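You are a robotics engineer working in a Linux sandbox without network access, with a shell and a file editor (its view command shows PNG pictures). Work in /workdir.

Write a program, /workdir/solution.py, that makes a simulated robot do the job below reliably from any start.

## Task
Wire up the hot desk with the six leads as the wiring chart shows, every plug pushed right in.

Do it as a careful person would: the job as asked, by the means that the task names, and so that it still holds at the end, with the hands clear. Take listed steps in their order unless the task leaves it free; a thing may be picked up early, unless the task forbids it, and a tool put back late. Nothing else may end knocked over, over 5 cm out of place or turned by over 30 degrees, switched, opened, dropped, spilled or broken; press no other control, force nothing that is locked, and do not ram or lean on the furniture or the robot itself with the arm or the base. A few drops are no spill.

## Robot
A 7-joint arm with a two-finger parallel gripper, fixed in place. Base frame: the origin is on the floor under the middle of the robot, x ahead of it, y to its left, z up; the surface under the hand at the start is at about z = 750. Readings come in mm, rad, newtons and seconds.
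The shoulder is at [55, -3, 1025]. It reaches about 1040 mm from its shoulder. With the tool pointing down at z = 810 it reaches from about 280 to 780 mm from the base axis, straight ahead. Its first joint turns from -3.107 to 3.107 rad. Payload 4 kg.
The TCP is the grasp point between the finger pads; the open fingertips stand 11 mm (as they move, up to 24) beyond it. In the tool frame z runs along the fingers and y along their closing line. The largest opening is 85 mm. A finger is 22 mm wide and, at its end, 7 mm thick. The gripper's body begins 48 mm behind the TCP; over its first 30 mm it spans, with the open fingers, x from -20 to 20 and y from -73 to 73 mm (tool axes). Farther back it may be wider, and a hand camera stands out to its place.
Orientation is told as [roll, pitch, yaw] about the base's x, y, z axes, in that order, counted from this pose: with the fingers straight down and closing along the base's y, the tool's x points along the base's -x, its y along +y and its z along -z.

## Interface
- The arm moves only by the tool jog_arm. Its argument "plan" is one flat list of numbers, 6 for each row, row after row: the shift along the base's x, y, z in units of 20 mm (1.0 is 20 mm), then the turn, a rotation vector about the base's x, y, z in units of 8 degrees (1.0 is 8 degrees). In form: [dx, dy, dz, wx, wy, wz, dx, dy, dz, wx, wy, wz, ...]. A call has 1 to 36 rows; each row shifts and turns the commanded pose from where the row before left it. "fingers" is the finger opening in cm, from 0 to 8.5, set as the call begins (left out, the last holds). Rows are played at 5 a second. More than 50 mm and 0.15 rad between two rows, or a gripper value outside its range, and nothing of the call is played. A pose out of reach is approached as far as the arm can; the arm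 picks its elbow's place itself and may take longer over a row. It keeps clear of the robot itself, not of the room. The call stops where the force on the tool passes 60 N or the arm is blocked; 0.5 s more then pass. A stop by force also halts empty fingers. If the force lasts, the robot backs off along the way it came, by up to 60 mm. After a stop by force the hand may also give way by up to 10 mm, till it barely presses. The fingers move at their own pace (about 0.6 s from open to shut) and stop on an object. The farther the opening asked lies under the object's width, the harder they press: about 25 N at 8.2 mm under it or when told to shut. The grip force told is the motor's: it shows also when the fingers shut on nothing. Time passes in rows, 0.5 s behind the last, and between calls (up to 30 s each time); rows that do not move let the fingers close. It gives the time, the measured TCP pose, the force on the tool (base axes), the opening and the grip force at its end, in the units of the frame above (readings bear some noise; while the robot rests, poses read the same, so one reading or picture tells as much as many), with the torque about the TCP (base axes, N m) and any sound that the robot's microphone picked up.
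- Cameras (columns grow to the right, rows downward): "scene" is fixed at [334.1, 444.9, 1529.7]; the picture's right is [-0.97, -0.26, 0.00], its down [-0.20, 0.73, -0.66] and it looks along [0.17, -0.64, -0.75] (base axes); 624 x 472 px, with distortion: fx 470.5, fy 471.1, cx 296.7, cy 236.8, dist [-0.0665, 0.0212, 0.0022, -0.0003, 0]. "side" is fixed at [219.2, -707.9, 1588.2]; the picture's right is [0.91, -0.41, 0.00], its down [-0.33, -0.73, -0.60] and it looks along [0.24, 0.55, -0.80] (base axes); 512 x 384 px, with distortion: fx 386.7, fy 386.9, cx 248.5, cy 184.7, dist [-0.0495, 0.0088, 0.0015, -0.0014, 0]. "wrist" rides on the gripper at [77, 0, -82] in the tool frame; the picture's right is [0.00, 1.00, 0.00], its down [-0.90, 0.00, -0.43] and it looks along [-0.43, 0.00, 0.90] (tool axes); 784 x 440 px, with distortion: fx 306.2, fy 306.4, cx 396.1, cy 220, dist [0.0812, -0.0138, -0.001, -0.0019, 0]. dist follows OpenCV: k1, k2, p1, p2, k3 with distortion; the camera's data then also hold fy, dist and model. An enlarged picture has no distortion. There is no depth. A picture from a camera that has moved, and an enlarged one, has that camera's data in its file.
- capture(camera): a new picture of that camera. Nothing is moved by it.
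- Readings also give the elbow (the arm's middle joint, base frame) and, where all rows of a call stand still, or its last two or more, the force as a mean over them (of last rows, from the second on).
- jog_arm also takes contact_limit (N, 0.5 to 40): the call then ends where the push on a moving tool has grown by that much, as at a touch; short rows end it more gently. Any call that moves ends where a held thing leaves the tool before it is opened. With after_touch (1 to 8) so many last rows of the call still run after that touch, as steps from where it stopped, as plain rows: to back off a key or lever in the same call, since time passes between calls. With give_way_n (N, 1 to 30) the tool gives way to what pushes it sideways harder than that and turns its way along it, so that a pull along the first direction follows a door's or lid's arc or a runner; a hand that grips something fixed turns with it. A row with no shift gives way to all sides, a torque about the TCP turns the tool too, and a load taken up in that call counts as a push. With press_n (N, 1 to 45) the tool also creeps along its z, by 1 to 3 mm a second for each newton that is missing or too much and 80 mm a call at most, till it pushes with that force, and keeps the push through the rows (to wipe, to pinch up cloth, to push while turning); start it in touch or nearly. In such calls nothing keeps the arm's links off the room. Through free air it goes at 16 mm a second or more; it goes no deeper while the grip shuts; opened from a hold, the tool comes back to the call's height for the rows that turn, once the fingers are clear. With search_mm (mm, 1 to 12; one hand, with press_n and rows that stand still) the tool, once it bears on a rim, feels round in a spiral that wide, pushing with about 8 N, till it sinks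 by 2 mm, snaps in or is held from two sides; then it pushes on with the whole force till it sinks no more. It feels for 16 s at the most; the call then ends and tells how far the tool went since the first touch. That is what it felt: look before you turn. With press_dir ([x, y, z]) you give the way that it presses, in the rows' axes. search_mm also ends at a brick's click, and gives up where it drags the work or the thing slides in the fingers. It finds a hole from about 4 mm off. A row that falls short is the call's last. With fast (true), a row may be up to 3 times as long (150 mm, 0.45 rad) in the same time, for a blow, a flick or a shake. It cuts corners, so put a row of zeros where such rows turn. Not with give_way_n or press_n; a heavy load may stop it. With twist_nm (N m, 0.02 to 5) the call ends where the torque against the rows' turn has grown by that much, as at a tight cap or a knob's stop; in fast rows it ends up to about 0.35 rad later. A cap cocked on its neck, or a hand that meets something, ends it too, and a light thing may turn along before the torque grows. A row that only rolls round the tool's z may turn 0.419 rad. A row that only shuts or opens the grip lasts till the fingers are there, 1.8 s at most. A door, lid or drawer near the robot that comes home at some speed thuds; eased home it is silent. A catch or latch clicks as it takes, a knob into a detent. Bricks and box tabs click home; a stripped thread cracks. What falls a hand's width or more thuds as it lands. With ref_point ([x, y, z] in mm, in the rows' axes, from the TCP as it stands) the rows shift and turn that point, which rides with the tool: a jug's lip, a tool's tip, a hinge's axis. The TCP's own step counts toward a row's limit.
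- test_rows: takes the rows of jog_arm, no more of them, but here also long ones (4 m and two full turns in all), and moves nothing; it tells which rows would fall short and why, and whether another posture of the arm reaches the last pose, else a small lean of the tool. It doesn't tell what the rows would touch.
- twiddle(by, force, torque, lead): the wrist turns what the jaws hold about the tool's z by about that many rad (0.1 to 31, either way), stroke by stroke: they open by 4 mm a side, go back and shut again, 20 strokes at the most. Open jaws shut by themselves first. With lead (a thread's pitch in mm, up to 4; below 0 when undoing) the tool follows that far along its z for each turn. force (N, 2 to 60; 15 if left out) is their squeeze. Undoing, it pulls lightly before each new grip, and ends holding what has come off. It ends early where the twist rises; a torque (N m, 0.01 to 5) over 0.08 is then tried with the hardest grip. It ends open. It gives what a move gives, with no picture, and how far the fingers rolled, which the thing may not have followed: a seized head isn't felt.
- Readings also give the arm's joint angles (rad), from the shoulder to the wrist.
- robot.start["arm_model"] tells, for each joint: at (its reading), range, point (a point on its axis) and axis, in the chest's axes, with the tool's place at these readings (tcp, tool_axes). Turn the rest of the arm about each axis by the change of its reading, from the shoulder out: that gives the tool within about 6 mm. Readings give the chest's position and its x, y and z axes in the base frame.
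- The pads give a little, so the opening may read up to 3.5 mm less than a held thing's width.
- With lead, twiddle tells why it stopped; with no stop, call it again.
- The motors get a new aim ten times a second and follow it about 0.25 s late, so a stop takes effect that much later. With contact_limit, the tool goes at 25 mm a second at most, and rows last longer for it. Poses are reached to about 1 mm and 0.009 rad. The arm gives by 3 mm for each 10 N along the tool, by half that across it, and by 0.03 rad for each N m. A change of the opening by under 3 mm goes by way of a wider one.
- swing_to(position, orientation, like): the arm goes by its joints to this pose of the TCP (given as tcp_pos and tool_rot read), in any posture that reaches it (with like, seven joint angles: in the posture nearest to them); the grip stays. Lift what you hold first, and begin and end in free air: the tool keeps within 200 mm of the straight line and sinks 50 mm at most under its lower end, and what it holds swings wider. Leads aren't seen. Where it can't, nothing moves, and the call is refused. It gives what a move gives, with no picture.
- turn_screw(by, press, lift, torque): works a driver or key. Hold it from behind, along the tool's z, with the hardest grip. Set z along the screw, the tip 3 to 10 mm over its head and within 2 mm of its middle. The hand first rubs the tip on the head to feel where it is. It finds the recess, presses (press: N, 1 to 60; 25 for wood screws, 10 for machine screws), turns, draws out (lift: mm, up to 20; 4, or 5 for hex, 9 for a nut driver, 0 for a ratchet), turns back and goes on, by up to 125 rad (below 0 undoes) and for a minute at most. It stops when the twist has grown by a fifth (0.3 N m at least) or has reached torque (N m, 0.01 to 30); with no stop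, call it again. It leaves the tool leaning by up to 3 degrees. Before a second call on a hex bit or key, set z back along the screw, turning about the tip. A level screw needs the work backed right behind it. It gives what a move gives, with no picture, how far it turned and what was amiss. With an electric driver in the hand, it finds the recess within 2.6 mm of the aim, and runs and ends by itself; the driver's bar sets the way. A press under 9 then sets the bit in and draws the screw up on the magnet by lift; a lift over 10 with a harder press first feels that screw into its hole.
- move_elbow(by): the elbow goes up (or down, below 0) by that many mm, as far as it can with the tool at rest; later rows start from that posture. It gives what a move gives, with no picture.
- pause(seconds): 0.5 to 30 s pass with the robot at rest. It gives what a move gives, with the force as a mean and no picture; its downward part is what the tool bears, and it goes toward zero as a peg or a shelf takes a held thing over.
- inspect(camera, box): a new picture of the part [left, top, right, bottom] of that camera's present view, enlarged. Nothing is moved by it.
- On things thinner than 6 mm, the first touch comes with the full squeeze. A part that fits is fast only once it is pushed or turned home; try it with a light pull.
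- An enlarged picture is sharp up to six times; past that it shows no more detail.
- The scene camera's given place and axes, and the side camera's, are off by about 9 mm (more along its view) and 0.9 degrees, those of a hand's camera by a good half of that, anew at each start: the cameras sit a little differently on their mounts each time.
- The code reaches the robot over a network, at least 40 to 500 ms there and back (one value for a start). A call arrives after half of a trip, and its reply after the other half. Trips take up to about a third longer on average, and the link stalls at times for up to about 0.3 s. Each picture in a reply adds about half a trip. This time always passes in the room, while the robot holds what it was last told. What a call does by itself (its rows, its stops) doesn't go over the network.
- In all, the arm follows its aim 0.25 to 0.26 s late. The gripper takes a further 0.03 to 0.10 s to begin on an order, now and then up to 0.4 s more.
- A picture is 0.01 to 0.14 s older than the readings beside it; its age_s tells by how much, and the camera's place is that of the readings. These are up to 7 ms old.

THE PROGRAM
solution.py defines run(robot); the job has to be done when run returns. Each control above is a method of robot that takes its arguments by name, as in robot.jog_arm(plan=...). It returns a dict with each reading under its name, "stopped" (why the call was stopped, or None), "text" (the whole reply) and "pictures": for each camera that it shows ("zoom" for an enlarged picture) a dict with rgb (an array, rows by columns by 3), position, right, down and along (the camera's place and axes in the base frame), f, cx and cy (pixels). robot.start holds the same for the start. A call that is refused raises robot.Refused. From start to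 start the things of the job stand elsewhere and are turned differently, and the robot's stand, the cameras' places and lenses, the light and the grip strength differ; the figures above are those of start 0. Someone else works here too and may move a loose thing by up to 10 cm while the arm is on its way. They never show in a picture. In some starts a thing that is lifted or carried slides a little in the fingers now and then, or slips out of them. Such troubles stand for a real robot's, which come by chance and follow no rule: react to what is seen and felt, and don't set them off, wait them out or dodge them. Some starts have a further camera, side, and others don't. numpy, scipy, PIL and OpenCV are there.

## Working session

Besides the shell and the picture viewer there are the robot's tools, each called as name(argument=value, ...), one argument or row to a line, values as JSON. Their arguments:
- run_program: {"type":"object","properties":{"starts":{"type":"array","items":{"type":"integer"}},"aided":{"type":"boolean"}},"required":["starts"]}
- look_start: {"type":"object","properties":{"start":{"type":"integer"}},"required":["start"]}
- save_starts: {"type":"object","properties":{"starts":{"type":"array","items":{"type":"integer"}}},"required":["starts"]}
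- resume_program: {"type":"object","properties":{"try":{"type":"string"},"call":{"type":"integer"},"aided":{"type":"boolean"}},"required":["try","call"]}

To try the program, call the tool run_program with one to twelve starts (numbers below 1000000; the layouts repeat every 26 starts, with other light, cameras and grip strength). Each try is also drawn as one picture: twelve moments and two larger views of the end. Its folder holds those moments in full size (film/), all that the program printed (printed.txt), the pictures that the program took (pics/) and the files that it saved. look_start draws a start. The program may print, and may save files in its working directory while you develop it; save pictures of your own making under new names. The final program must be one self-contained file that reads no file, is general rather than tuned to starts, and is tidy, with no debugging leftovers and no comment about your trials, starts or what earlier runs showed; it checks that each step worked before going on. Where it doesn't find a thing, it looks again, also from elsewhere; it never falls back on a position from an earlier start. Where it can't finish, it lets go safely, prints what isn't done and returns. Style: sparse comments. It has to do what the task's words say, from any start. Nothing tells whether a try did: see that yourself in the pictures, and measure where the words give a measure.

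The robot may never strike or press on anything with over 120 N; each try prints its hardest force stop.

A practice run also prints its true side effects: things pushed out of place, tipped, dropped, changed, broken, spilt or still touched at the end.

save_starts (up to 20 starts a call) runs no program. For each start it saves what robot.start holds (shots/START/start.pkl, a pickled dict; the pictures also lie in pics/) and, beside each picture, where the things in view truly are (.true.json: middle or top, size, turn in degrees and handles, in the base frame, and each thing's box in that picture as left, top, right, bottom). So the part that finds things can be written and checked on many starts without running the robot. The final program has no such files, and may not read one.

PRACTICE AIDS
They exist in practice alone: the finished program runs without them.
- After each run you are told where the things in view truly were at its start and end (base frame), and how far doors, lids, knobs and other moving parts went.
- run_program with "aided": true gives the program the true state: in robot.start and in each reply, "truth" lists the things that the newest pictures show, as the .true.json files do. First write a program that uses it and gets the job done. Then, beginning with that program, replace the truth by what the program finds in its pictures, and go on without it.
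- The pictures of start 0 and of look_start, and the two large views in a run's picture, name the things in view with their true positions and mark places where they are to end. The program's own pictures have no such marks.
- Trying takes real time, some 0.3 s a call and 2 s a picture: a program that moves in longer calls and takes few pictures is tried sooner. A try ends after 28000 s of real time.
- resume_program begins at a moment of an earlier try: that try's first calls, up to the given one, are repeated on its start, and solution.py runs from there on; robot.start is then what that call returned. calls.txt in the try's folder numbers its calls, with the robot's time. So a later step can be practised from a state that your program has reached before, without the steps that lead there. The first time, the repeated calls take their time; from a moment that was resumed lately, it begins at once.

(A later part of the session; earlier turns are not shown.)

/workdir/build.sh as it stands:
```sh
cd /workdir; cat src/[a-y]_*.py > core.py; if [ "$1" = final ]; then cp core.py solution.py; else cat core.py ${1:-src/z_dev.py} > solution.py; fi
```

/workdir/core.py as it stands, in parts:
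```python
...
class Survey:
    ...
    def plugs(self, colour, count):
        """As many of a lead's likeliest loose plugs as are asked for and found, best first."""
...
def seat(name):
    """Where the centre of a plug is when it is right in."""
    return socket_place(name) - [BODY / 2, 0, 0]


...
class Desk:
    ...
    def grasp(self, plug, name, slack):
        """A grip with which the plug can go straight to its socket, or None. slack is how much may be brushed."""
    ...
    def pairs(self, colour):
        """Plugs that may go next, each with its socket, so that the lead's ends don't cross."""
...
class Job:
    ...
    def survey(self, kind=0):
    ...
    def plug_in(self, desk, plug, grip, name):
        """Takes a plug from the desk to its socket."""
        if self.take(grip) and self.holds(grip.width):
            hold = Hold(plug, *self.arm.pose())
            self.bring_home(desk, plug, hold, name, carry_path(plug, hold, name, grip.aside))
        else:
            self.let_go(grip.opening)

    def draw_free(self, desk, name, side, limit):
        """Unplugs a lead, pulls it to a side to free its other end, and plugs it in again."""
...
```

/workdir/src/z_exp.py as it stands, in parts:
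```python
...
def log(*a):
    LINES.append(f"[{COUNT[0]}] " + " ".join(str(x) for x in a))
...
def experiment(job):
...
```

```bash
cd /workdir && cat src/b_rail.py src/c_leads.py
```

```text
# ---------------------------------------------------------------- the rail

# height, x range, y range and weight of light (+) and dark (-) patches
RAIL_LOOK = [
    (0, -36, -12, -410, 460, 1.0), (0, -12, 60, 475, 510, 1.0), (0, -12, 60, -460, -425, 1.0),
    (20, 0, 18, -405, 130, -0.7), (20, 0, 18, 270, 455, -0.7),
    (84, 6, 66, 150, 250, 1.0), (84, 6, 84, -120, 120, -0.5), (84, 0, 12, -198, -148, 2.0),
    (84, 6, 84, -390, -225, -0.3), (84, 6, 100, 385, 440, -0.5),
]


def find_rail(views, yaws):
    """The rail's frame to about 2 cm from its light and dark parts, and how well they matched (0 to 1)."""
    cell, corner, shape, start = 6.0, np.array([-60, -480]), (30, 170), np.array([200, -1100, 0])
    stencils = {}
    for z, x0, x1, y0, y1, weight in RAIL_LOOK:
        (i0, j0), (i1, j1) = np.round((np.array([[x0, y0], [x1, y1]]) - corner) / cell).astype(int)
        stencils.setdefault(z, np.zeros(shape, np.float32))[i0:i1, j0:j1] = weight
    full = sum(np.abs(s).sum() for s in stencils.values())
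    lights = []
    for view in views:
        grey = cv2.GaussianBlur(view.grey, (0, 0), 1.0)
        lights.append(np.clip((grey / np.percentile(grey, 85) - 0.6) / 0.15, -1, 1).astype(np.float32))
    flat = plane(start, [0, cell, 0], [cell, 0, 0], (150, 370))

    def best_at(yaw):
        score = 0
        for z, stencil in stencils.items():
            points = (flat + z * UP) @ turn(yaw).T
            seen = sum(view.sample(light, points) for view, light in zip(views, lights))
            score = score + cv2.matchTemplate(seen, stencil, cv2.TM_CCORR)
        i, j = np.unravel_index(score.argmax(), score.shape)
        x, y, _ = turn(yaw) @ (start + [i * cell - corner[0] - cell / 2, j * cell - corner[1] - cell / 2, 0])
        return score[i, j] / full / len(views), yaw, x, y

    rough = max(best_at(yaw) for yaw in yaws)[1]
    score, yaw, x, y = max(best_at(rough + d) for d in np.arange(-2, 2.1, 0.5))
    return Frame(x, y, DESK_Z, yaw), score


def socket_stencil(kind, on_white, cell):
    fine = 4
    half = np.round(np.array([12.5, 17.0]) / cell).astype(int)
    z, y = np.abs(np.meshgrid(*[(np.arange((2 * n + 1) * fine) - ((2 * n + 1) * fine - 1) / 2) * cell / fine
                                for n in half], indexing="ij"))
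    stencil = np.where((y < 14) & (z < 10.5), 1.0, 1.15 if on_white else 0.3).astype(np.float32)
    w, h = kind.tip_w / 2 + 0.3, kind.tip_h / 2 + 0.5
    stencil[np.hypot(y, z) < w if kind.round else (y < w) & (z < h)] = 0.25
    return cv2.resize(stencil, None, fx=1 / fine, fy=1 / fine, interpolation=cv2.INTER_AREA)


def socket_place(name):
    return np.array([0.0, SOCKETS[name][0], SOCKET_Z])


def peak_offset(before, at, after):
    return (before - after) / (2 * min(before - 2 * at + after, -1e-9))


def socket_match(view, name, reach, cell):
    """How much the front looks like this empty socket, up to reach from where it is expected."""
    place = socket_place(name)
    if not view.sees(place, 12) or np.linalg.norm(place - view.eye) > 330:
        return None
    stencil = socket_stencil(*SOCKETS[name][1:], cell)
    shape = np.array(stencil.shape) + 2 * int(reach / cell)
    corner = place + np.array([0, shape[1] - 1, shape[0] - 1]) * cell / 2
    face = view.sample(view.grey, plane(corner, [0, -cell, 0], [0, 0, -cell], shape))
    return cv2.matchTemplate(face, stencil, cv2.TM_CCOEFF_NORMED)


def spot_socket(view, name, reach, cell):
    """The pixel of an empty socket that lies within reach of where it is expected, or None."""
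    score, n = socket_match(view, name, reach, cell), int(reach / cell)
    if score is None:
        return None
    i, j = np.unravel_index(score.argmax(), score.shape)
    if score[i, j] < 0.8 or not (0 < i < 2 * n and 0 < j < 2 * n):
        return None
    shift = [0, j - n + peak_offset(*score[i, j - 1:j + 2]), i - n + peak_offset(*score[i - 1:i + 2, j])]
    return view.project(socket_place(name) - np.array(shift) * cell)


def match_socket_row(pictures, frame, reach=60):
    """The frame shifted to where the whole row of sockets fits the pictures best."""
    found = []
    for ahead in range(-50, 51, 10):
        shifted = Frame(*frame.to_base([ahead, 0, 0]), frame.yaw)
        votes = np.zeros(2 * reach + 1)
        for view, name in itertools.product([View(picture, shifted) for picture in pictures], SOCKETS):
            score = socket_match(view, name, reach, 1.0)
            if score is not None:
                along = np.clip(score[reach - 14:reach + 15].max(0) - 0.6, 0, 1)
                votes += gaussian_filter1d(maximum_filter1d(along, 11), 4)
        found.append((votes.max(), ahead, reach - votes.argmax()))
    _, ahead, left = max(found)
    return Frame(*frame.to_base([ahead, left, 0]), frame.yaw)


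def calibrate(pictures, frame):
    """Fits the rail's frame and the hand camera's mounting to the sockets in several pictures.

    Returns both, and how many sightings agree with them."""
    frame = match_socket_row(pictures, frame)
    state, agreeing = np.r_[np.zeros(6), frame.origin, frame.yaw], 0

    def views_of(state):
        return [View(picture, Frame(*state[6:]), state[:6]) for picture in pictures]

    def misses(state):
        views = views_of(state)
        return np.array([(views[k].project(place) - pixel) / views[k].focal * np.linalg.norm(place - views[k].eye)
                         for k, place, pixel in seen])

    def residuals(state):
        return np.r_[misses(state).ravel(), state[:3] / 30, state[3:6] / 0.05, (state[8] - DESK_Z) * 1.5]

    for reach, cell, slack in ((22, 0.8, 3.0), (14, 0.6, 1.5), (6, 0.4, 0.5), (2, 0.25, 0.3)):
        seen = [(k, socket_place(name), spot_socket(view, name, reach, cell))
                for k, view in enumerate(views_of(state)) for name in SOCKETS]
        seen = [sighting for sighting in seen if sighting[2] is not None]
        if len(seen) < 8:
            return frame, np.zeros(6), 0
        state = least_squares(residuals, state, loss="soft_l1", f_scale=slack, x_scale="jac").x
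        agreeing = int(np.sum(np.linalg.norm(misses(state), axis=1) < 0.7))
    return Frame(*state[6:]), state[:6], agreeing

# ---------------------------------------------------------------- the leads on the desk

Plug = namedtuple("Plug", "colour centre yaw score course", defaults=[0.0, None])
DESK_FRONT, DESK_BACK, DESK_RIGHT, DESK_LEFT = -326.0, -8.0, -560.0, 600.0
CORD_HEIGHTS = np.arange(3, 47, 3.5)
SURE, FAINT = 0.62, 0.22


def desk_colour(view):
    """What the bare desk would look like at each pixel."""
    points = grid(np.arange(-300, -10, 6), np.arange(DESK_RIGHT, DESK_LEFT, 6), [0])
    columns, rows = view.project(points[view.sees(points)]).astype(int).T
    seen = view.rgb[rows, columns].astype(np.float32)
    seen = seen[seen.mean(1) > 0.6 * np.percentile(seen.mean(1), 80)]
    small = cv2.resize(view.rgb, None, fx=0.25, fy=0.25, interpolation=cv2.INTER_AREA).astype(np.float32) + 1
    desk = np.broadcast_to(np.median(seen, 0), small.shape)
    for slack in (0.4, 0.2, 0.12, 0.08):
        off = np.log(small / desk)
        bare = ((np.abs(off.mean(2)) < slack) & (np.ptp(off, axis=2) < 0.15)).astype(np.float32)[..., None] + 1e-4
        blend = np.where(bare > 0.5, small, desk) * bare
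        desk = cv2.GaussianBlur(blend, (0, 0), 6) / cv2.GaussianBlur(bare, (0, 0), 6)[..., None]
    return cv2.resize(desk, view.rgb.shape[1::-1])


def tints(ratio):
    """For each lead, how much of its colour (0 to 1) is in a picture divided by the desk's colour."""
    r, g, b = cv2.split(ratio)
    top, low = np.maximum(np.maximum(r, g), b), np.minimum(np.minimum(r, g), b)
    level = np.maximum(top, 0.45)
    maps = {"red": (r - np.maximum(g, b)) / level / 0.6, "green": (g - np.maximum(r, b)) / level / 0.37,
            "blue": (b - np.maximum(r, g)) / level / 0.43, "yellow": (np.minimum(r, g) - b) / level / 0.58,
            "black": (0.6 - top) / 0.22 - 4 * np.clip(top - low - 0.1, 0, 1)}
    # in shade, white is no lighter than the desk but still a little bluer
    bluish = np.minimum((cv2.GaussianBlur(maps["blue"], (0, 0), 0.7) - 0.025) / 0.055, (low - 0.8) / 0.15)
    bluish[cv2.dilate(maps["blue"], np.ones((9, 9))) > 0.3] = 0
    maps["white"] = np.maximum((low - 1.03) / 0.15, bluish)
    return {colour: np.clip(tint * 1.15 - 0.15, 0, 1) for colour, tint in maps.items()}


@lru_cache(maxsize=None)
def plug_stencil(kind, yaw, cell, slant=(0, 0)):
    """Weights that sum a top view of a lead's colour to about 1 on a plug's body and to much less elsewhere.

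    slant is how far the plug's height drags its outline out, lengthwise and crosswise."""
    n = int(32 / cell)
    ahead, left = np.moveaxis(plane([-n * cell, -n * cell, 0], [0, cell, 0], [cell, 0, 0], (2 * n + 1,) * 2)
                              @ turn(yaw), -1, 0)[:2]

    def patch(x0, x1, y0, y1):
        soft = [np.clip(d / cell + 0.5, 0, 1) for d in (ahead - x0, x1 - ahead, abs(left) - y0, y1 - abs(left))]
        weights = np.prod(soft, 0)
        return weights / weights.sum()

    half, side = np.array([BODY, kind.width]) / 2 + np.multiply(slant, (0.6, 0.3) if kind.round else (0.7, 0.8))
    return (0.25 * patch(-half, half, -9, 2.5) + 0.6 * patch(-half, half, 2.5, side)
            + 0.15 * patch(-half - 14, -half, -9, 2) - 0.4 * patch(-half, half, side, side + 6)
            - 0.1 * patch(half, half + 10, -9, 3) - 0.25 * patch(half, half + 10, 3, side + 1)
            - 0.15 * patch(-half - 12, -half, 4.5, side + 4)).astype(np.float32)


def block(xs, ys, zs, spacing):
    return grid(*[np.linspace(low, high, int((high - low) / spacing) + 2) for low, high in (xs, ys, zs)])


def plug_parts(plug):
    """Points that fill a plug's body, its sleeve and its tip."""
    kind, half = KIND[plug.colour], BODY / 2
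    parts = (((-half, half), kind.width, kind.height), ((-half - SLEEVE, -half), 7, 7),
             ((half, half + kind.tip), kind.tip_w, kind.tip_h))
    return [plug.centre + block(xs, (-w / 2, w / 2), (-h / 2, h / 2), 5) @ turn(plug.yaw).T for xs, w, h in parts]


def covers(plug, points, length, width):
    """Whether points lie within a length and a width of a plug's centre, seen from above."""
    return np.all(np.abs((points - plug.centre) @ turn(plug.yaw))[..., :2] < [length, width], -1)


class TopView:
    """A view's tints cast on the desk, at a pixel for each millimetre."""
    CORNER = np.array([DESK_FRONT, DESK_RIGHT])

    def __init__(self, view):
        self.eye = view.eye
        shape = int(DESK_BACK - DESK_FRONT), int(DESK_LEFT - DESK_RIGHT)
        pixels = view.project(plane([*self.CORNER, 0], [0, 1, 0], [1, 0, 0], shape)).astype(np.float32)
        ratio = (view.rgb / desk_colour(view)).astype(np.float32)
        self.maps = tints(cv2.remap(ratio, pixels, None, cv2.INTER_LINEAR, borderValue=(0.9, 0.9, 0.9)))
        self.maps["any"] = np.max(list(self.maps.values()), 0)
        self.maps["seen"] = cv2.remap(np.ones(ratio.shape[:2], np.float32), pixels, None, cv2.INTER_NEAREST)

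    def cast(self, points):
        """The pixels on which points fall."""
        spread = self.eye[2] / (self.eye[2] - points[..., 2:])
        spots = self.eye[:2] + (points[..., :2] - self.eye[:2]) * spread - self.CORNER
        return np.ascontiguousarray(spots[..., ::-1], np.float32)

    def sees(self, point):
        return map_coordinates(self.maps["seen"], self.cast(point)[::-1, None], order=0)[0] > 0.5

    def rays(self, colour):
        """Points, at each of the cords' heights, that this view shows in a colour."""
        spots = np.argwhere(self.maps[colour][::2, ::2] > 0.5)[:5000] * 2 + self.CORNER
        share = CORD_HEIGHTS[:, None, None] / self.eye[2]
        return np.c_[spots, np.zeros(len(spots))] * (1 - share) + self.eye * share

    def erase(self, colours, points):
        hull = cv2.convexHull(np.round(self.cast(points)).astype(np.int32))
        for colour in colours:
            cv2.polylines(cv2.fillConvexPoly(self.maps[colour], hull, 0), [hull], True, 0, 5)


class Survey:
    """The desk in front of the rail as several views of the hand camera show it."""

    def __init__(self, views):
        self.tops = [TopView(view) for view in views]
        self.plans = {}

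    def shown(self, colour, points, covered=True):
        """How surely the two nearest views show a colour at a 2D array of points.

        With covered, another lead may hide it in one of them."""
        casts = [top.cast(points) for top in self.tops]
        own, other, seen = (np.array([cv2.remap(top.maps[name], cast, None, cv2.INTER_LINEAR)
                                      for top, cast in zip(self.tops, casts)]) for name in (colour, "any", "seen"))
        away = [np.hypot(points[..., 0] - top.eye[0], points[..., 1] - top.eye[1]) for top in self.tops]
        pair = np.argsort(np.where(seen > 0.5, away, 1e6), 0)[:2]
        own, other, seen = (np.take_along_axis(values, pair, 0) for values in (own, other, seen))
        return np.minimum(own.max(0), np.where(seen > 0.5, other if covered else own, 1).min(0))

    def cloud(self, colour):
        """Points that a colour fills."""
        rays = np.concatenate([top.rays(colour) for top in self.tops] + [np.zeros((len(CORD_HEIGHTS), 1, 3))], 1)
        points = rays[self.shown(colour, rays, covered=False) > 0.5]
        return points[np.unique(np.round(points / 1.5).astype(int) @ [1 << 24, 1 << 12, 1], return_index=True)[1]]

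    def on_plan(self, colour, spots):
        """How much of a colour is over spots on the desk, counting most for what lies low."""
        if colour not in self.plans:
            points, plan = self.cloud(colour), np.zeros_like(self.tops[0].maps["seen"])
            cells = np.clip(np.round(points[:, :2] - TopView.CORNER).astype(int), 0, np.array(plan.shape) - 1)
            np.maximum.at(plan, tuple(cells.T), np.interp(points[:, 2], [4, 10], [1, 0.7]))
            self.plans[colour] = cv2.GaussianBlur(cv2.dilate(plan, np.ones((3, 3))), (0, 0), 1.3)
        return map_coordinates(self.plans[colour], (spots - TopView.CORNER).T, order=1)

    def trace(self, plug, length):
        """The course of the cord behind a plug: for each 5 mm its x, y, heading and how well it is seen."""
        start = plug.centre[:2] - heading(plug.yaw)[:2] * (BODY / 2 + 3)
        paths, merits, bends = np.r_[start, plug.yaw, 1.0][None, None], np.zeros(1), np.arange(-12, 13, 3.0)
        for _ in range(int(length / 5)):
            yaws = (paths[:, -1, 2:3] + bends).ravel()
            parents = np.repeat(np.arange(len(paths)), len(bends))
            spots = paths[parents, -1, :2] - 5 * np.c_[np.cos(np.radians(yaws)), np.sin(np.radians(yaws))]
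            seen = self.on_plan(plug.colour, spots)
            merits = merits[parents] + seen - np.tile(bends / 22, len(paths)) ** 2
            order = np.argsort(-merits)
            cells = np.round(np.c_[spots, yaws / 4][order]).astype(int) @ [1 << 24, 1 << 12, 1]
            best = order[np.sort(np.unique(cells, return_index=True)[1])[:100]]
            paths = np.concatenate([paths[parents[best]], np.c_[spots, yaws, seen][best, None]], 1)
            merits = merits[best]
        return paths[0, 1:]

    def refine(self, plug):
        """The best fit near a rough find."""
        kind, reach, middle = KIND[plug.colour], 5, plug.centre.copy()
        rays = np.array([top.eye - middle for top in self.tops]) @ turn(plug.yaw)
        slant = np.abs(rays[:, :2] / rays[:, 2:]).min(0) * kind.height / 2
        if plug.colour == "white":
            slant, middle[2] = slant * 0, middle[2] + 0.45 * kind.height
        stencil, fits = plug_stencil(kind, 0, 1.0, tuple(np.round(slant * 2) / 2)), []
        n = len(stencil) // 2 + reach
        square = plane([-n, -n, 0], [0, 1, 0], [1, 0, 0], (2 * n + 1,) * 2)
        local = self.shown(plug.colour, square + middle)
        for yaw in plug.yaw + np.arange(-12, 13, 1.5):
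            pixels = np.ascontiguousarray((square @ turn(yaw).T + n)[..., 1::-1], np.float32)
            score = cv2.matchTemplate(cv2.remap(local, pixels, None, cv2.INTER_LINEAR), stencil, cv2.TM_CCORR)
            i, j = np.array(np.unravel_index(score[1:-1, 1:-1].argmax(), (2 * reach - 1,) * 2)) + 1
            fine = np.clip([peak_offset(*score[i - 1:i + 2, j]), peak_offset(*score[i, j - 1:j + 2])], -1, 1)
            centre = plug.centre + turn(yaw) @ np.r_[fine + [i, j] - reach, 0]
            fits.append(Plug(plug.colour, centre, wrap(yaw), float(score[i, j])))
        return max(fits, key=lambda fit: fit.score)

    def judge(self, rough):
        """Fits a plug, and turns it so that its cord leaves at the back. A cord at neither or both ends scores low."""
        plug = self.refine(rough)
        both = [plug, plug._replace(yaw=plug.yaw + 180)]
        tails = [min(self.trace(way, 55)[2:, 3].mean() / 0.6, 1) for way in both]
        if tails[1] > tails[0] + 0.2:
            plug, tails = self.refine(both[1]), tails[::-1]
        doubt = 0.5 * max(0.6 - tails[0], 0) + np.interp(plug.score, [0.55, 0.7], [0.4, 0.1]) * tails[1] ** 2
        ahead = plug.centre + heading(plug.yaw) * 45
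        in_view = any(top.sees(ahead) for top in self.tops) or ahead[0] > DESK_BACK - 20
        return plug._replace(score=float(plug.score - doubt - 0.4 * (not in_view and plug.score < SURE)))

    def plugs(self, colour, count):
        """As many of a lead's likeliest loose plugs as are asked for and found, best first."""
        kind, cell, yaws, found = KIND[colour], 2.0, range(-180, 180, 10), []
        z = kind.height / 2
        corner = [DESK_FRONT, DESK_RIGHT, z + 0.45 * kind.height * (colour == "white")]
        points = plane(corner, [0, cell, 0], [cell, 0, 0], np.array(self.tops[0].maps["seen"].shape) // 2)
        top = self.shown(colour, points)
        scores = np.array([cv2.filter2D(top, -1, plug_stencil(kind, yaw, cell), borderType=cv2.BORDER_CONSTANT)
                           for yaw in yaws])
        score = scores.max(0)
        for _ in range(12):
            i, j = np.unravel_index(score.argmax(), score.shape)
            if score[i, j] < FAINT or sum(plug.score > SURE for plug in found) >= count:
                break
            found.append(self.judge(Plug(colour, np.r_[points[i, j, :2], z], yaws[scores[:, i, j].argmax()])))
            score[covers(found[-1], points, 30, 10)] = -1
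            score[max(i - 3, 0):i + 4, max(j - 3, 0):j + 4] = -1
        best = []
        for plug in sorted(found, key=lambda plug: -plug.score):
            if plug.score > FAINT and not any(covers(other, plug.centre, 45 if plug.score < SURE else 25, 9)
                                              for other in best):
                best.append(plug)
        DBG[colour] = [round(p.score, 2) for p in best]
        return [plug._replace(course=self.trace(plug, 160)) for plug in best[:count]]

    def far_end(self, plug):
        """A guess at a lead's other plug, from where the cord behind this one is last seen; it scores 0."""
        course = self.trace(plug, 420)
        course = course[np.argmax(np.cumsum(course[:, 3] - 0.3))::-1] + [0, 0, 180, 0]
        if len(course) < 20:
            return None
        centre = np.r_[course[0, :2], KIND[plug.colour].height / 2]
        return Plug(plug.colour, centre, wrap(course[2, 2]), 0.0, course[4:36])

    def lying_on(self, plug):
        """The colours of the leads that lie across the cord behind a plug."""
        course = plug.course[:np.argmax(np.cumsum(plug.course[:, 3] - 0.3)) + 2]
        spots = np.linspace(course[:-1, :2], course[1:, :2], 5, endpoint=False).reshape(-1, 1, 2)
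        around = grid(np.arange(-6, 7, 1.5), np.arange(-6, 7, 1.5), [3])
        points, near = np.pad(spots, [(0, 0), (0, 0), (0, 1)]) + around, np.linalg.norm(around[:, :2], axis=1) < 2
        top = min(self.tops, key=lambda top: abs(top.eye[1] - points[..., 1].mean()))
        seen = {colour: cv2.remap(top.maps[colour], top.cast(points), None, cv2.INTER_LINEAR) for colour in CHART}
        own = seen.pop(plug.colour)[:, near].max(1)
        hidden = own < 0.6 * np.median(own)
        return {colour for colour, tint in seen.items() if np.sum(hidden & (tint.max(1) > 0.5)) > 1}

    def filled(self, name, sag):
        """How surely the right cord comes out of a socket, sagging by no more than so much."""
        points = grid(np.arange(-56, -43, 2), SOCKETS[name][0] + np.arange(-8, 9), 44 - np.arange(0, sag + 3, 2))
        return self.shown(COLOUR[name], points.reshape(7, -1, 3)).max(1).mean()

    def cords(self, plugs):
        """For each colour, the points that its cord fills; the plugs are erased from the views for this."""
        for top, plug in itertools.product(self.tops, plugs):
            body, sleeve, tip = plug_parts(plug)
            top.erase([plug.colour], body)
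            top.erase([plug.colour], sleeve)
            top.erase(["black", "white"], tip)
        return {colour: self.cloud(colour) for colour in CHART}
DBG = {}
```

```bash
cd /workdir && cat src/z_common.py src/z_dev.py src/z_exp.py; cat lg.sh
```

```text
import pickle
np.set_printoptions(precision=1, suppress=True, linewidth=200)
def setup(robot):
    arm = Arm(robot)
    arm.frame, score = find_rail([View(robot.start["pictures"]["scene"], Frame())], np.arange(-75, 76, 3.0))
    place, axes = np.array([-200, 20, 270.]), hand(0, 10)
    x, y, _ = arm.frame.to_base(place) - arm.shoulder
    bearing = np.arctan2(y, x)
    like = [float(v) for v in (bearing + 0.3, 0.4, 0.45, 1.7, 2.65, -1.0, 0.4 - bearing + np.radians(arm.frame.yaw))]
    arm.swing(place, axes, like)
    pics = []
    for x, y, z, yaw, lean in ((-110, 380, 85, -10, 22), (-100, 230, 90, 30, 5), (-110, 130, 85, -30, 20), (-90, 0, 95, 0, 0), (-110, -150, 85, 25, 25), (-110, -260, 90, -25, 25)):
        while not arm.reaches(np.array([x, y, z]), hand(yaw, lean)) and y < 0: y += 10
        ok = arm.move([x, y, z], hand(yaw, lean), rest=3)
        if not ok: print("stopped", arm.reading["stopped"])
        pics.append(arm.picture())
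    arm.frame, arm.mount, n = calibrate(pics, arm.frame)
    print("cal", arm.frame.origin.round(2), round(arm.frame.yaw,3), arm.mount[:3].round(1), np.degrees(arm.mount[3:]).round(2), n)
    return arm, pics


import pickle, time
np.set_printoptions(precision=1, suppress=True, linewidth=200, legacy="1.25")
KEPT, LINES, COUNT, SPENT = [], [], [0], {}
def log(*a):
    LINES.append(f"[{COUNT[0]}] " + " ".join(str(x) for x in a))
def keep(what, **k):
    KEPT.append(dict(what=what, **k))
def run(robot):
    last = [robot.start]
    for name in ("jog_arm", "capture", "inspect", "swing_to", "pause", "move_elbow"):
        def wrapped(f=getattr(robot, name), name=name, **k):
            t = time.time(); r = f(**k); COUNT[0] += 1; last[0] = r
            SPENT[name] = round(SPENT.get(name, 0) + time.time() - t, 1)
            return r
        setattr(robot, name, wrapped)
    job, t0 = Job(robot), time.time()
    try:
        if job.locate_rail():
            job.wire()
    finally:
        log("wired", len(job.wired), "pulls", sum("PULL" in l for l in LINES), "setbacks", sum("SETBACK" in l for l in LINES), "out", sum("CAME" in l for l in LINES), "real", round(time.time() - t0), SPENT, "t", last[0].get("t"))
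        open("log.txt", "w").write("\n".join(LINES))
        for k in KEPT:
            for p in k.get("pictures", []) + ([k["picture"]] if "picture" in k else []):
                if not isinstance(p["rgb"], bytes): p["rgb"] = cv2.imencode(".png", p["rgb"])[1].tobytes()
        pickle.dump(KEPT, open("log.pkl", "wb"))
        print(LINES[-1])


import pickle, time
np.set_printoptions(precision=1, suppress=True, linewidth=200, legacy="1.25")
KEPT, LINES, COUNT, SPENT = [], [], [0], {}
def log(*a):
    LINES.append(f"[{COUNT[0]}] " + " ".join(str(x) for x in a))
def keep(what, **k):
    KEPT.append(dict(what=what, **k))
def run(robot):
    last = [robot.start]
    for name in ("jog_arm", "capture", "inspect", "swing_to", "pause", "move_elbow"):
        def wrapped(f=getattr(robot, name), name=name, **k):
            t = time.time(); r = f(**k); COUNT[0] += 1; last[0] = r
            SPENT[name] = round(SPENT.get(name, 0) + time.time() - t, 1)
            return r
        setattr(robot, name, wrapped)
    job, t0 = Job(robot), time.time()
    try:
        if job.locate_rail():
            experiment(job)
    finally:
        log("wired", len(job.wired), "pulls", sum("PULL" in l for l in LINES), "setbacks", sum("SETBACK" in l for l in LINES), "out", sum("CAME" in l for l in LINES), "real", round(time.time() - t0), SPENT, "t", last[0].get("t"))
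        open("log.txt", "w").write("\n".join(LINES))
        for k in KEPT:
            for p in k.get("pictures", []) + ([k["picture"]] if "picture" in k else []):
                if not isinstance(p["rgb"], bytes): p["rgb"] = cv2.imencode(".png", p["rgb"])[1].tobytes()
        pickle.dump(KEPT, open("log.pkl", "wb"))
        print(LINES[-1])

def experiment(job):
    arm = job.arm
    desk = job.survey()
    pick = int(round(arm.frame.origin[1] / 50) + round(arm.frame.yaw / 45) + round(arm.frame.origin[0] / 50))
    names = ["DOCK AUDIO", "SPEAKER AUDIO"] if pick % 2 else ["SPEAKER AUDIO", "DOCK AUDIO"]
    for colour in ("green", ["black", "white", "blue", "red"][pick % 4]):
        opts = [(p, min(CHART[colour], key=lambda n: abs(SOCKETS[n][0] - p.centre[1])) if colour != "green" else names[0]) for p in desk.plugs[colour]]
        opts = [(p, n, desk.grasp(p, n, 0)) for p, n in opts]
        opts = [o for o in opts if o[2]]
        if not opts: continue
        plug, name, grip = opts[0]
        log("EXP", colour, name, "lean", round(np.degrees(np.arccos(-grip.axes[2, 2]))))
        job.plug_in(desk, plug, grip, name)
        tip = SOCKETS[name][1].tip
        for inside in (tip - 5, 6, 5, 4):
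            if name not in job.wired or not job.take_in_socket(name): break
            p0 = arm.pose()
            arm.move(p0[0] - [tip + 6, 0, 0], step=3, rest=2)
            arm.correct(p0[0] - [tip - inside, 0, 0], p0[1], step=2, rest=2)
            log("TRIAL", name, inside, arm.pose()[0] - p0[0])
            job.wired.discard(name)
            job.let_go(grip.opening)
            if inside == 6:
                desk = job.survey()
                log("   lodged", desk.lodged)
            job.refit(desk, name)
            log("RESULT", name, inside, name in job.wired)
        if name in job.wired: job.press_again(name)
        desk = job.survey()
grep -vE "order|take err.*|survey|changed by as much|\] press|posture" $1/log.txt | sed -E "s/np.float64//g; s/array//g; s/ +/ /g; s/\[-?[0-9.]+, -?[0-9.]+, -?[0-9.]+, .*\]$//; s/'(merit|move|back|goal|yaw)'://g; s/ slack 0//; s/opening/op/; s/ \(0, 0\) at//" | cut -c1-${2:-200}
```

```bash
cd /workdir && python3 - <<'E'
s=open('src/z_exp.py').read()
head=s[:s.index('def experiment')]
open('src/z_exp2.py','w').write(head+'''def experiment(job):
    arm = job.arm
    desk = job.survey()
    done = 0
    for colour in ("green", "white", "blue", "black", "red"):
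        opts = [(p, n, desk.grasp(p, n, 0)) for p, n in desk.pairs(colour)]
        opts = [o for o in opts if o[2]]
        if not opts: continue
        plug, name, grip = opts[0]
        log("EXP", colour, name)
        job.plug_in(desk, plug, grip, name)
        desk = job.survey()
        if name in job.wired and desk.plugs[colour]:
            away = desk.plugs[colour][0].centre - seat(name)
            job.draw_free(desk, name, -np.sign(away[1]), 6)
            log("RESULT", name, name in job.wired)
            desk = job.survey()
            done += 1
        if done == 2: break
''')
E
bash build.sh src/z_exp2.py && python3 -c "import solution"
```

```text
(no output)
```

run_program(
  starts=[1,2,3],
)

```text
start 1: the program ran to its end; ended at 243 s after 91 calls; force stops 0; side effects: none; picture: runs/029_start1/film.png
truly, at the start (base frame, mm): black lead middle [317.0, 4.0, 752.0]; black plug middle [446.0, 11.0, 756.0], turned -101.0 degrees; black plug middle [434.0, -51.0, 756.0], turned -101.0 degrees; blue lead middle [378.0, -123.0, 753.0]; blue plug middle [507.0, -109.0, 756.0], turned -98.0 degrees; blue plug middle [499.0, -172.0, 756.0], turned -98.0 degrees; yellow lead middle [319.0, 164.0, 753.0]; yellow plug middle [449.0, 169.0, 756.0], turned -102.0 degrees; yellow plug middle [435.0, 106.0, 756.0], turned -102.0 degrees; white lead middle [415.0, -602.0, 752.0]; white plug middle [530.0, -544.0, 755.0], turned -78.0 degrees; white plug middle [543.0, -607.0, 755.0], turned -78.0 degrees; green lead middle [432.0, -259.0, 752.0]; green plug middle [563.0, -270.0, 755.0], turned -109.0 degrees; green plug middle [542.0, -331.0, 755.0], turned -109.0 degrees; red lead middle [452.0, -487.0, 753.0]
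truly, at the end (base frame, mm): black lead middle [317.0, 4.0, 752.0]; black plug middle [446.0, 11.0, 756.0], turned -101.0 degrees; black plug middle [434.0, -51.0, 756.0], turned -101.0 degrees; blue lead middle [378.0, -123.0, 753.0]; blue plug middle [507.0, -109.0, 756.0], turned -98.0 degrees; blue plug middle [499.0, -172.0, 756.0], turned -98.0 degrees; yellow lead middle [319.0, 164.0, 753.0]; yellow plug middle [449.0, 169.0, 756.0], turned -102.0 degrees; yellow plug middle [435.0, 106.0, 756.0], turned -102.0 degrees; white lead middle [424.0, -262.0, 761.0]; white plug middle [593.0, -225.0, 792.0], turned -90.0 degrees; white plug middle [418.0, -425.0, 755.0], turned -161.0 degrees; green lead middle [462.0, -406.0, 762.0]; green plug middle [558.0, -282.0, 755.0], turned -55.0 degrees; green plug middle [595.0, -478.0, 792.0], turned -90.0 degrees; red lead middle [467.0, -347.0, 753.0]
[91] wired 2 pulls 0 setbacks 0 out 0 real 426 {'swing_to': 8.6, 'jog_arm': 315.9, 'capture': 59.0} t None

start 2: the program ran to its end; ended at 244 s after 96 calls; force stops 0; side effects: none; picture: runs/029_start2/film.png
truly, at the start (base frame, mm): black lead middle [180.0, 461.0, 752.0]; black plug middle [245.0, 577.0, 756.0], turned -71.0 degrees; black plug middle [266.0, 517.0, 756.0], turned -71.0 degrees; blue lead middle [268.0, 339.0, 753.0]; blue plug middle [340.0, 447.0, 756.0], turned -48.0 degrees; blue plug middle [383.0, 399.0, 756.0], turned -48.0 degrees; yellow lead middle [96.0, 422.0, 753.0]; yellow plug middle [99.0, 552.0, 756.0], turned -16.0 degrees; yellow plug middle [161.0, 535.0, 756.0], turned -16.0 degrees; white lead middle [571.0, -15.0, 752.0]; white plug middle [615.0, 106.0, 755.0], turned -34.0 degrees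; white plug middle [667.0, 69.0, 755.0], turned -34.0 degrees; green lead middle [419.0, 222.0, 752.0]; green plug middle [419.0, 353.0, 755.0], turned -14.0 degrees; green plug middle [481.0, 337.0, 755.0], turned -14.0 degrees; red lead middle [477.0, 112.0, 753.0]
truly, at the end (base frame, mm): black lead middle [180.0, 461.0, 752.0]; black plug middle [245.0, 577.0, 756.0], turned -71.0 degrees; black plug middle [266.0, 517.0, 756.0], turned -71.0 degrees; blue lead middle [268.0, 339.0, 753.0]; blue plug middle [340.0, 447.0, 756.0], turned -48.0 degrees; blue plug middle [383.0, 399.0, 756.0], turned -48.0 degrees; yellow lead middle [96.0, 422.0, 753.0]; yellow plug middle [99.0, 552.0, 756.0], turned -16.0 degrees; yellow plug middle [161.0, 535.0, 756.0], turned -16.0 degrees; white lead middle [456.0, 237.0, 764.0]; white plug middle [507.0, 401.0, 792.0], turned -45.0 degrees; white plug middle [597.0, 135.0, 756.0], turned -107.0 degrees; green lead middle [541.0, 155.0, 760.0]; green plug middle [462.0, 289.0, 755.0], turned 15.0 degrees; green plug middle [688.0, 224.0, 792.0], turned -45.0 degrees; red lead middle [477.0, 112.0, 753.0]
[96] wired 2 pulls 0 setbacks 0 out 0 real 467 {'swing_to': 8.8, 'jog_arm': 356.7, 'capture': 58.0} t None

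start 3: the program ran to its end; ended at 259 s after 102 calls; force stops 0; side effects: none; picture: runs/029_start3/film.png
truly, at the start (base frame, mm): black lead middle [333.0, 15.0, 752.0]; black plug middle [458.0, -14.0, 756.0], turned -117.0 degrees; black plug middle [429.0, -71.0, 756.0], turned -117.0 degrees; blue lead middle [378.0, -195.0, 753.0]; blue plug middle [501.0, -153.0, 756.0], turned -86.0 degrees; blue plug middle [506.0, -217.0, 756.0], turned -86.0 degrees; yellow lead middle [430.0, 89.0, 753.0]; yellow plug middle [560.0, 96.0, 756.0], turned -101.0 degrees; yellow plug middle [547.0, 33.0, 756.0], turned -101.0 degrees; white lead middle [422.0, -645.0, 752.0]; white plug middle [504.0, -546.0, 755.0], turned -54.0 degrees; white plug middle [541.0, -597.0, 755.0], turned -54.0 degrees; green lead middle [353.0, -303.0, 752.0]; green plug middle [476.0, -258.0, 755.0], turned -84.0 degrees; green plug middle [482.0, -322.0, 755.0], turned -84.0 degrees; red lead middle [360.0, -439.0, 753.0]
truly, at the end (base frame, mm): black lead middle [333.0, 15.0, 752.0]; black plug middle [458.0, -14.0, 756.0], turned -117.0 degrees; black plug middle [429.0, -71.0, 756.0], turned -117.0 degrees; blue lead middle [378.0, -194.0, 753.0]; blue plug middle [501.0, -153.0, 756.0], turned -86.0 degrees; blue plug middle [506.0, -216.0, 756.0], turned -85.0 degrees; yellow lead middle [430.0, 89.0, 753.0]; yellow plug middle [560.0, 96.0, 756.0], turned -101.0 degrees; yellow plug middle [547.0, 33.0, 756.0], turned -101.0 degrees; white lead middle [442.0, -333.0, 763.0]; white plug middle [592.0, -275.0, 792.0], turned -90.0 degrees; white plug middle [476.0, -492.0, 757.0], turned -157.0 degrees; green lead middle [449.0, -435.0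, 764.0]; green plug middle [482.0, -253.0, 755.0], turned -22.0 degrees; green plug middle [595.0, -528.0, 792.0], turned -90.0 degrees; red lead middle [360.0, -439.0, 753.0]
[102] wired 2 pulls 0 setbacks 0 out 0 real 487 {'swing_to': 7.9, 'jog_arm': 375.9, 'capture': 59.8} t None
```

```bash
cd /workdir && for s in 1 2 3; do echo == $s; bash lg.sh runs/029_start$s 150 | grep -v "hover err"; done; bash build.sh; python3 -c "import solution"
```

```text
== 1
[1] POSTURE 
[13] cal 0.81 [ 607. -225.3 749.9] -0.03 [ 2.6 1.4 -11.7] [-0.4 -0.7 -0. ] 20 shoulder [-547.2 219.5 274.9]
[21] EXP green SPEAKER AUDIO
[29] push SPEAKER AUDIO [0.5 0.3 0.1] [-12.3 3.5 0.8] 'snap'
[44] drawn [-1.1 0.5 -0.8] [-0.2 0.6 -0.2] 9.8
[47] push SPEAKER AUDIO [ 0.4 -0. -0.6] [-9.9 2.1 1.6] 'snap'
[48] RESULT SPEAKER AUDIO True
[56] EXP white DOCK USB
[62] short: stopped in row 16: the force on the tool changed [-21.6 -0.4 64.6] 
[62] push DOCK USB [-0.2 -0.2 0. ] [-1.8 -1. -0.5] 'snap'
[78] drawn [-0.8 0.2 -1.7] [ 0.1 -1.1 -0.3] 16.0
[82] short: stopped in row 16: the force on the tool changed [-24.2 -0.5 60.3] 
[82] push DOCK USB [ 0.2 -0.1 0.4] [-0.9 -0.5 0.2] 'snap'
[83] RESULT DOCK USB True
[91] wired 2 pulls 0 setbacks 0 out 0 real 426 {'swing_to': 8.6, 'jog_arm': 315.9, 'capture': 59.0} t None
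== 2
[1] POSTURE 
[13] cal 0.87 [517.1 411.9 749.9] 45.0 [-2.4 4.4 1.8] [0.1 0.3 0. ] 21 shoulder [-618.6 28.5 275. ]
[21] EXP green SPEAKER AUDIO
[29] short: stopped in row 18: the force on the tool changed [ -21.3 -253.7 63. ] 
[29] push SPEAKER AUDIO [ 1.2 -0.6 -1.6] [-0.5 -0.1 1.1] 'snap'
[45] drawn [-0.1 1.9 0.6] [-0.4 0.1 -0.6] 9.9
[48] short: stopped in row 12: the force on the tool changed [ -38. -253.8 60.9] 
[48] push SPEAKER AUDIO [-13.1 -0.7 -1.4] [-2.6 0.6 -1.2] ''
[51] short: stopped in row 19: the force on the tool changed [ -24. -253.1 62.9] 
[51] push SPEAKER AUDIO (0, 2.5) at [0.7 0. 0.5] [-0.8 -1. -0.4] 'snap'
[52] RESULT SPEAKER AUDIO True
[60] EXP white DOCK USB
[68] short: stopped in row 16: the force on the tool changed [-20.6 -0.3 64.5] 
[68] push DOCK USB [ 0.1 -0.2 -0.1] [-0.8 0.5 -0.3] 'snap'
[84] drawn [-2. -1.6 0.5] [-0.5 -0.4 -0.8] 16.1
[87] push DOCK USB [-0.1 0.1 0. ] [-13.6 0.9 4.6] 'snap'
[88] RESULT DOCK USB True
[96] wired 2 pulls 0 setbacks 0 out 0 real 467 {'swing_to': 8.8, 'jog_arm': 356.7, 'capture': 58.0} t None
== 3
[1] POSTURE 
[13] cal 0.81 [ 606.5 -275.1 749.8] -0.02 [ 2.4 0.3 -2.7] [-0.2 0.1 0.4] 22 shoulder [-551.4 272.7 275.1]
[21] EXP green SPEAKER AUDIO
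[24] short: stopped in row 7: the force on the tool changed [-132.2 -47.9 26.5] 
[28] push SPEAKER AUDIO [ 0.6 -0.6 -1.2] [-11.7 6.3 -0.5] 'snap'
[43] drawn [-1.7 0.3 1.2] [-0.1 -0.1 0.5] 10.0
[49] short: stopped in row 13: the force on the tool changed [ -36.5 -255.1 60.1] 
[49] push SPEAKER AUDIO [-12.7 -1.8 -2.4] [-2.2 1. 0.1] ''
[52] push SPEAKER AUDIO (0, 2.5) at [-0.8 0.2 0.6] [-8.6 1.9 2. ] ''
[55] short: stopped in row 6: the force on the tool changed [ -22.1 -253.1 62.6] 
[55] push SPEAKER AUDIO again at [1.8 0.1 0.2] [-0.2 1.1 -1. ] 'snap'
[56] RESULT SPEAKER AUDIO True
[64] EXP white DOCK USB
[74] short: stopped in row 16: the force on the tool changed [-20.3 -0.3 64.3] 
[74] push DOCK USB [ 0.1 -0. 0.1] [-0.4 0.4 0.9] 'snap'
[90] drawn [-0.9 1.1 -1. ] [-0.1 -0.4 -0.1] 16.3
[93] short: stopped in row 16: the force on the tool changed [-23.8 0.1 64.1] 
[93] push DOCK USB [0. 0.2 0.7] [-1.8 -0.5 0.6] 'snap'
[94] RESULT DOCK USB True
[102] wired 2 pulls 0 setbacks 0 out 0 real 487 {'swing_to': 7.9, 'jog_arm': 375.9, 'capture': 59.8} t None
```

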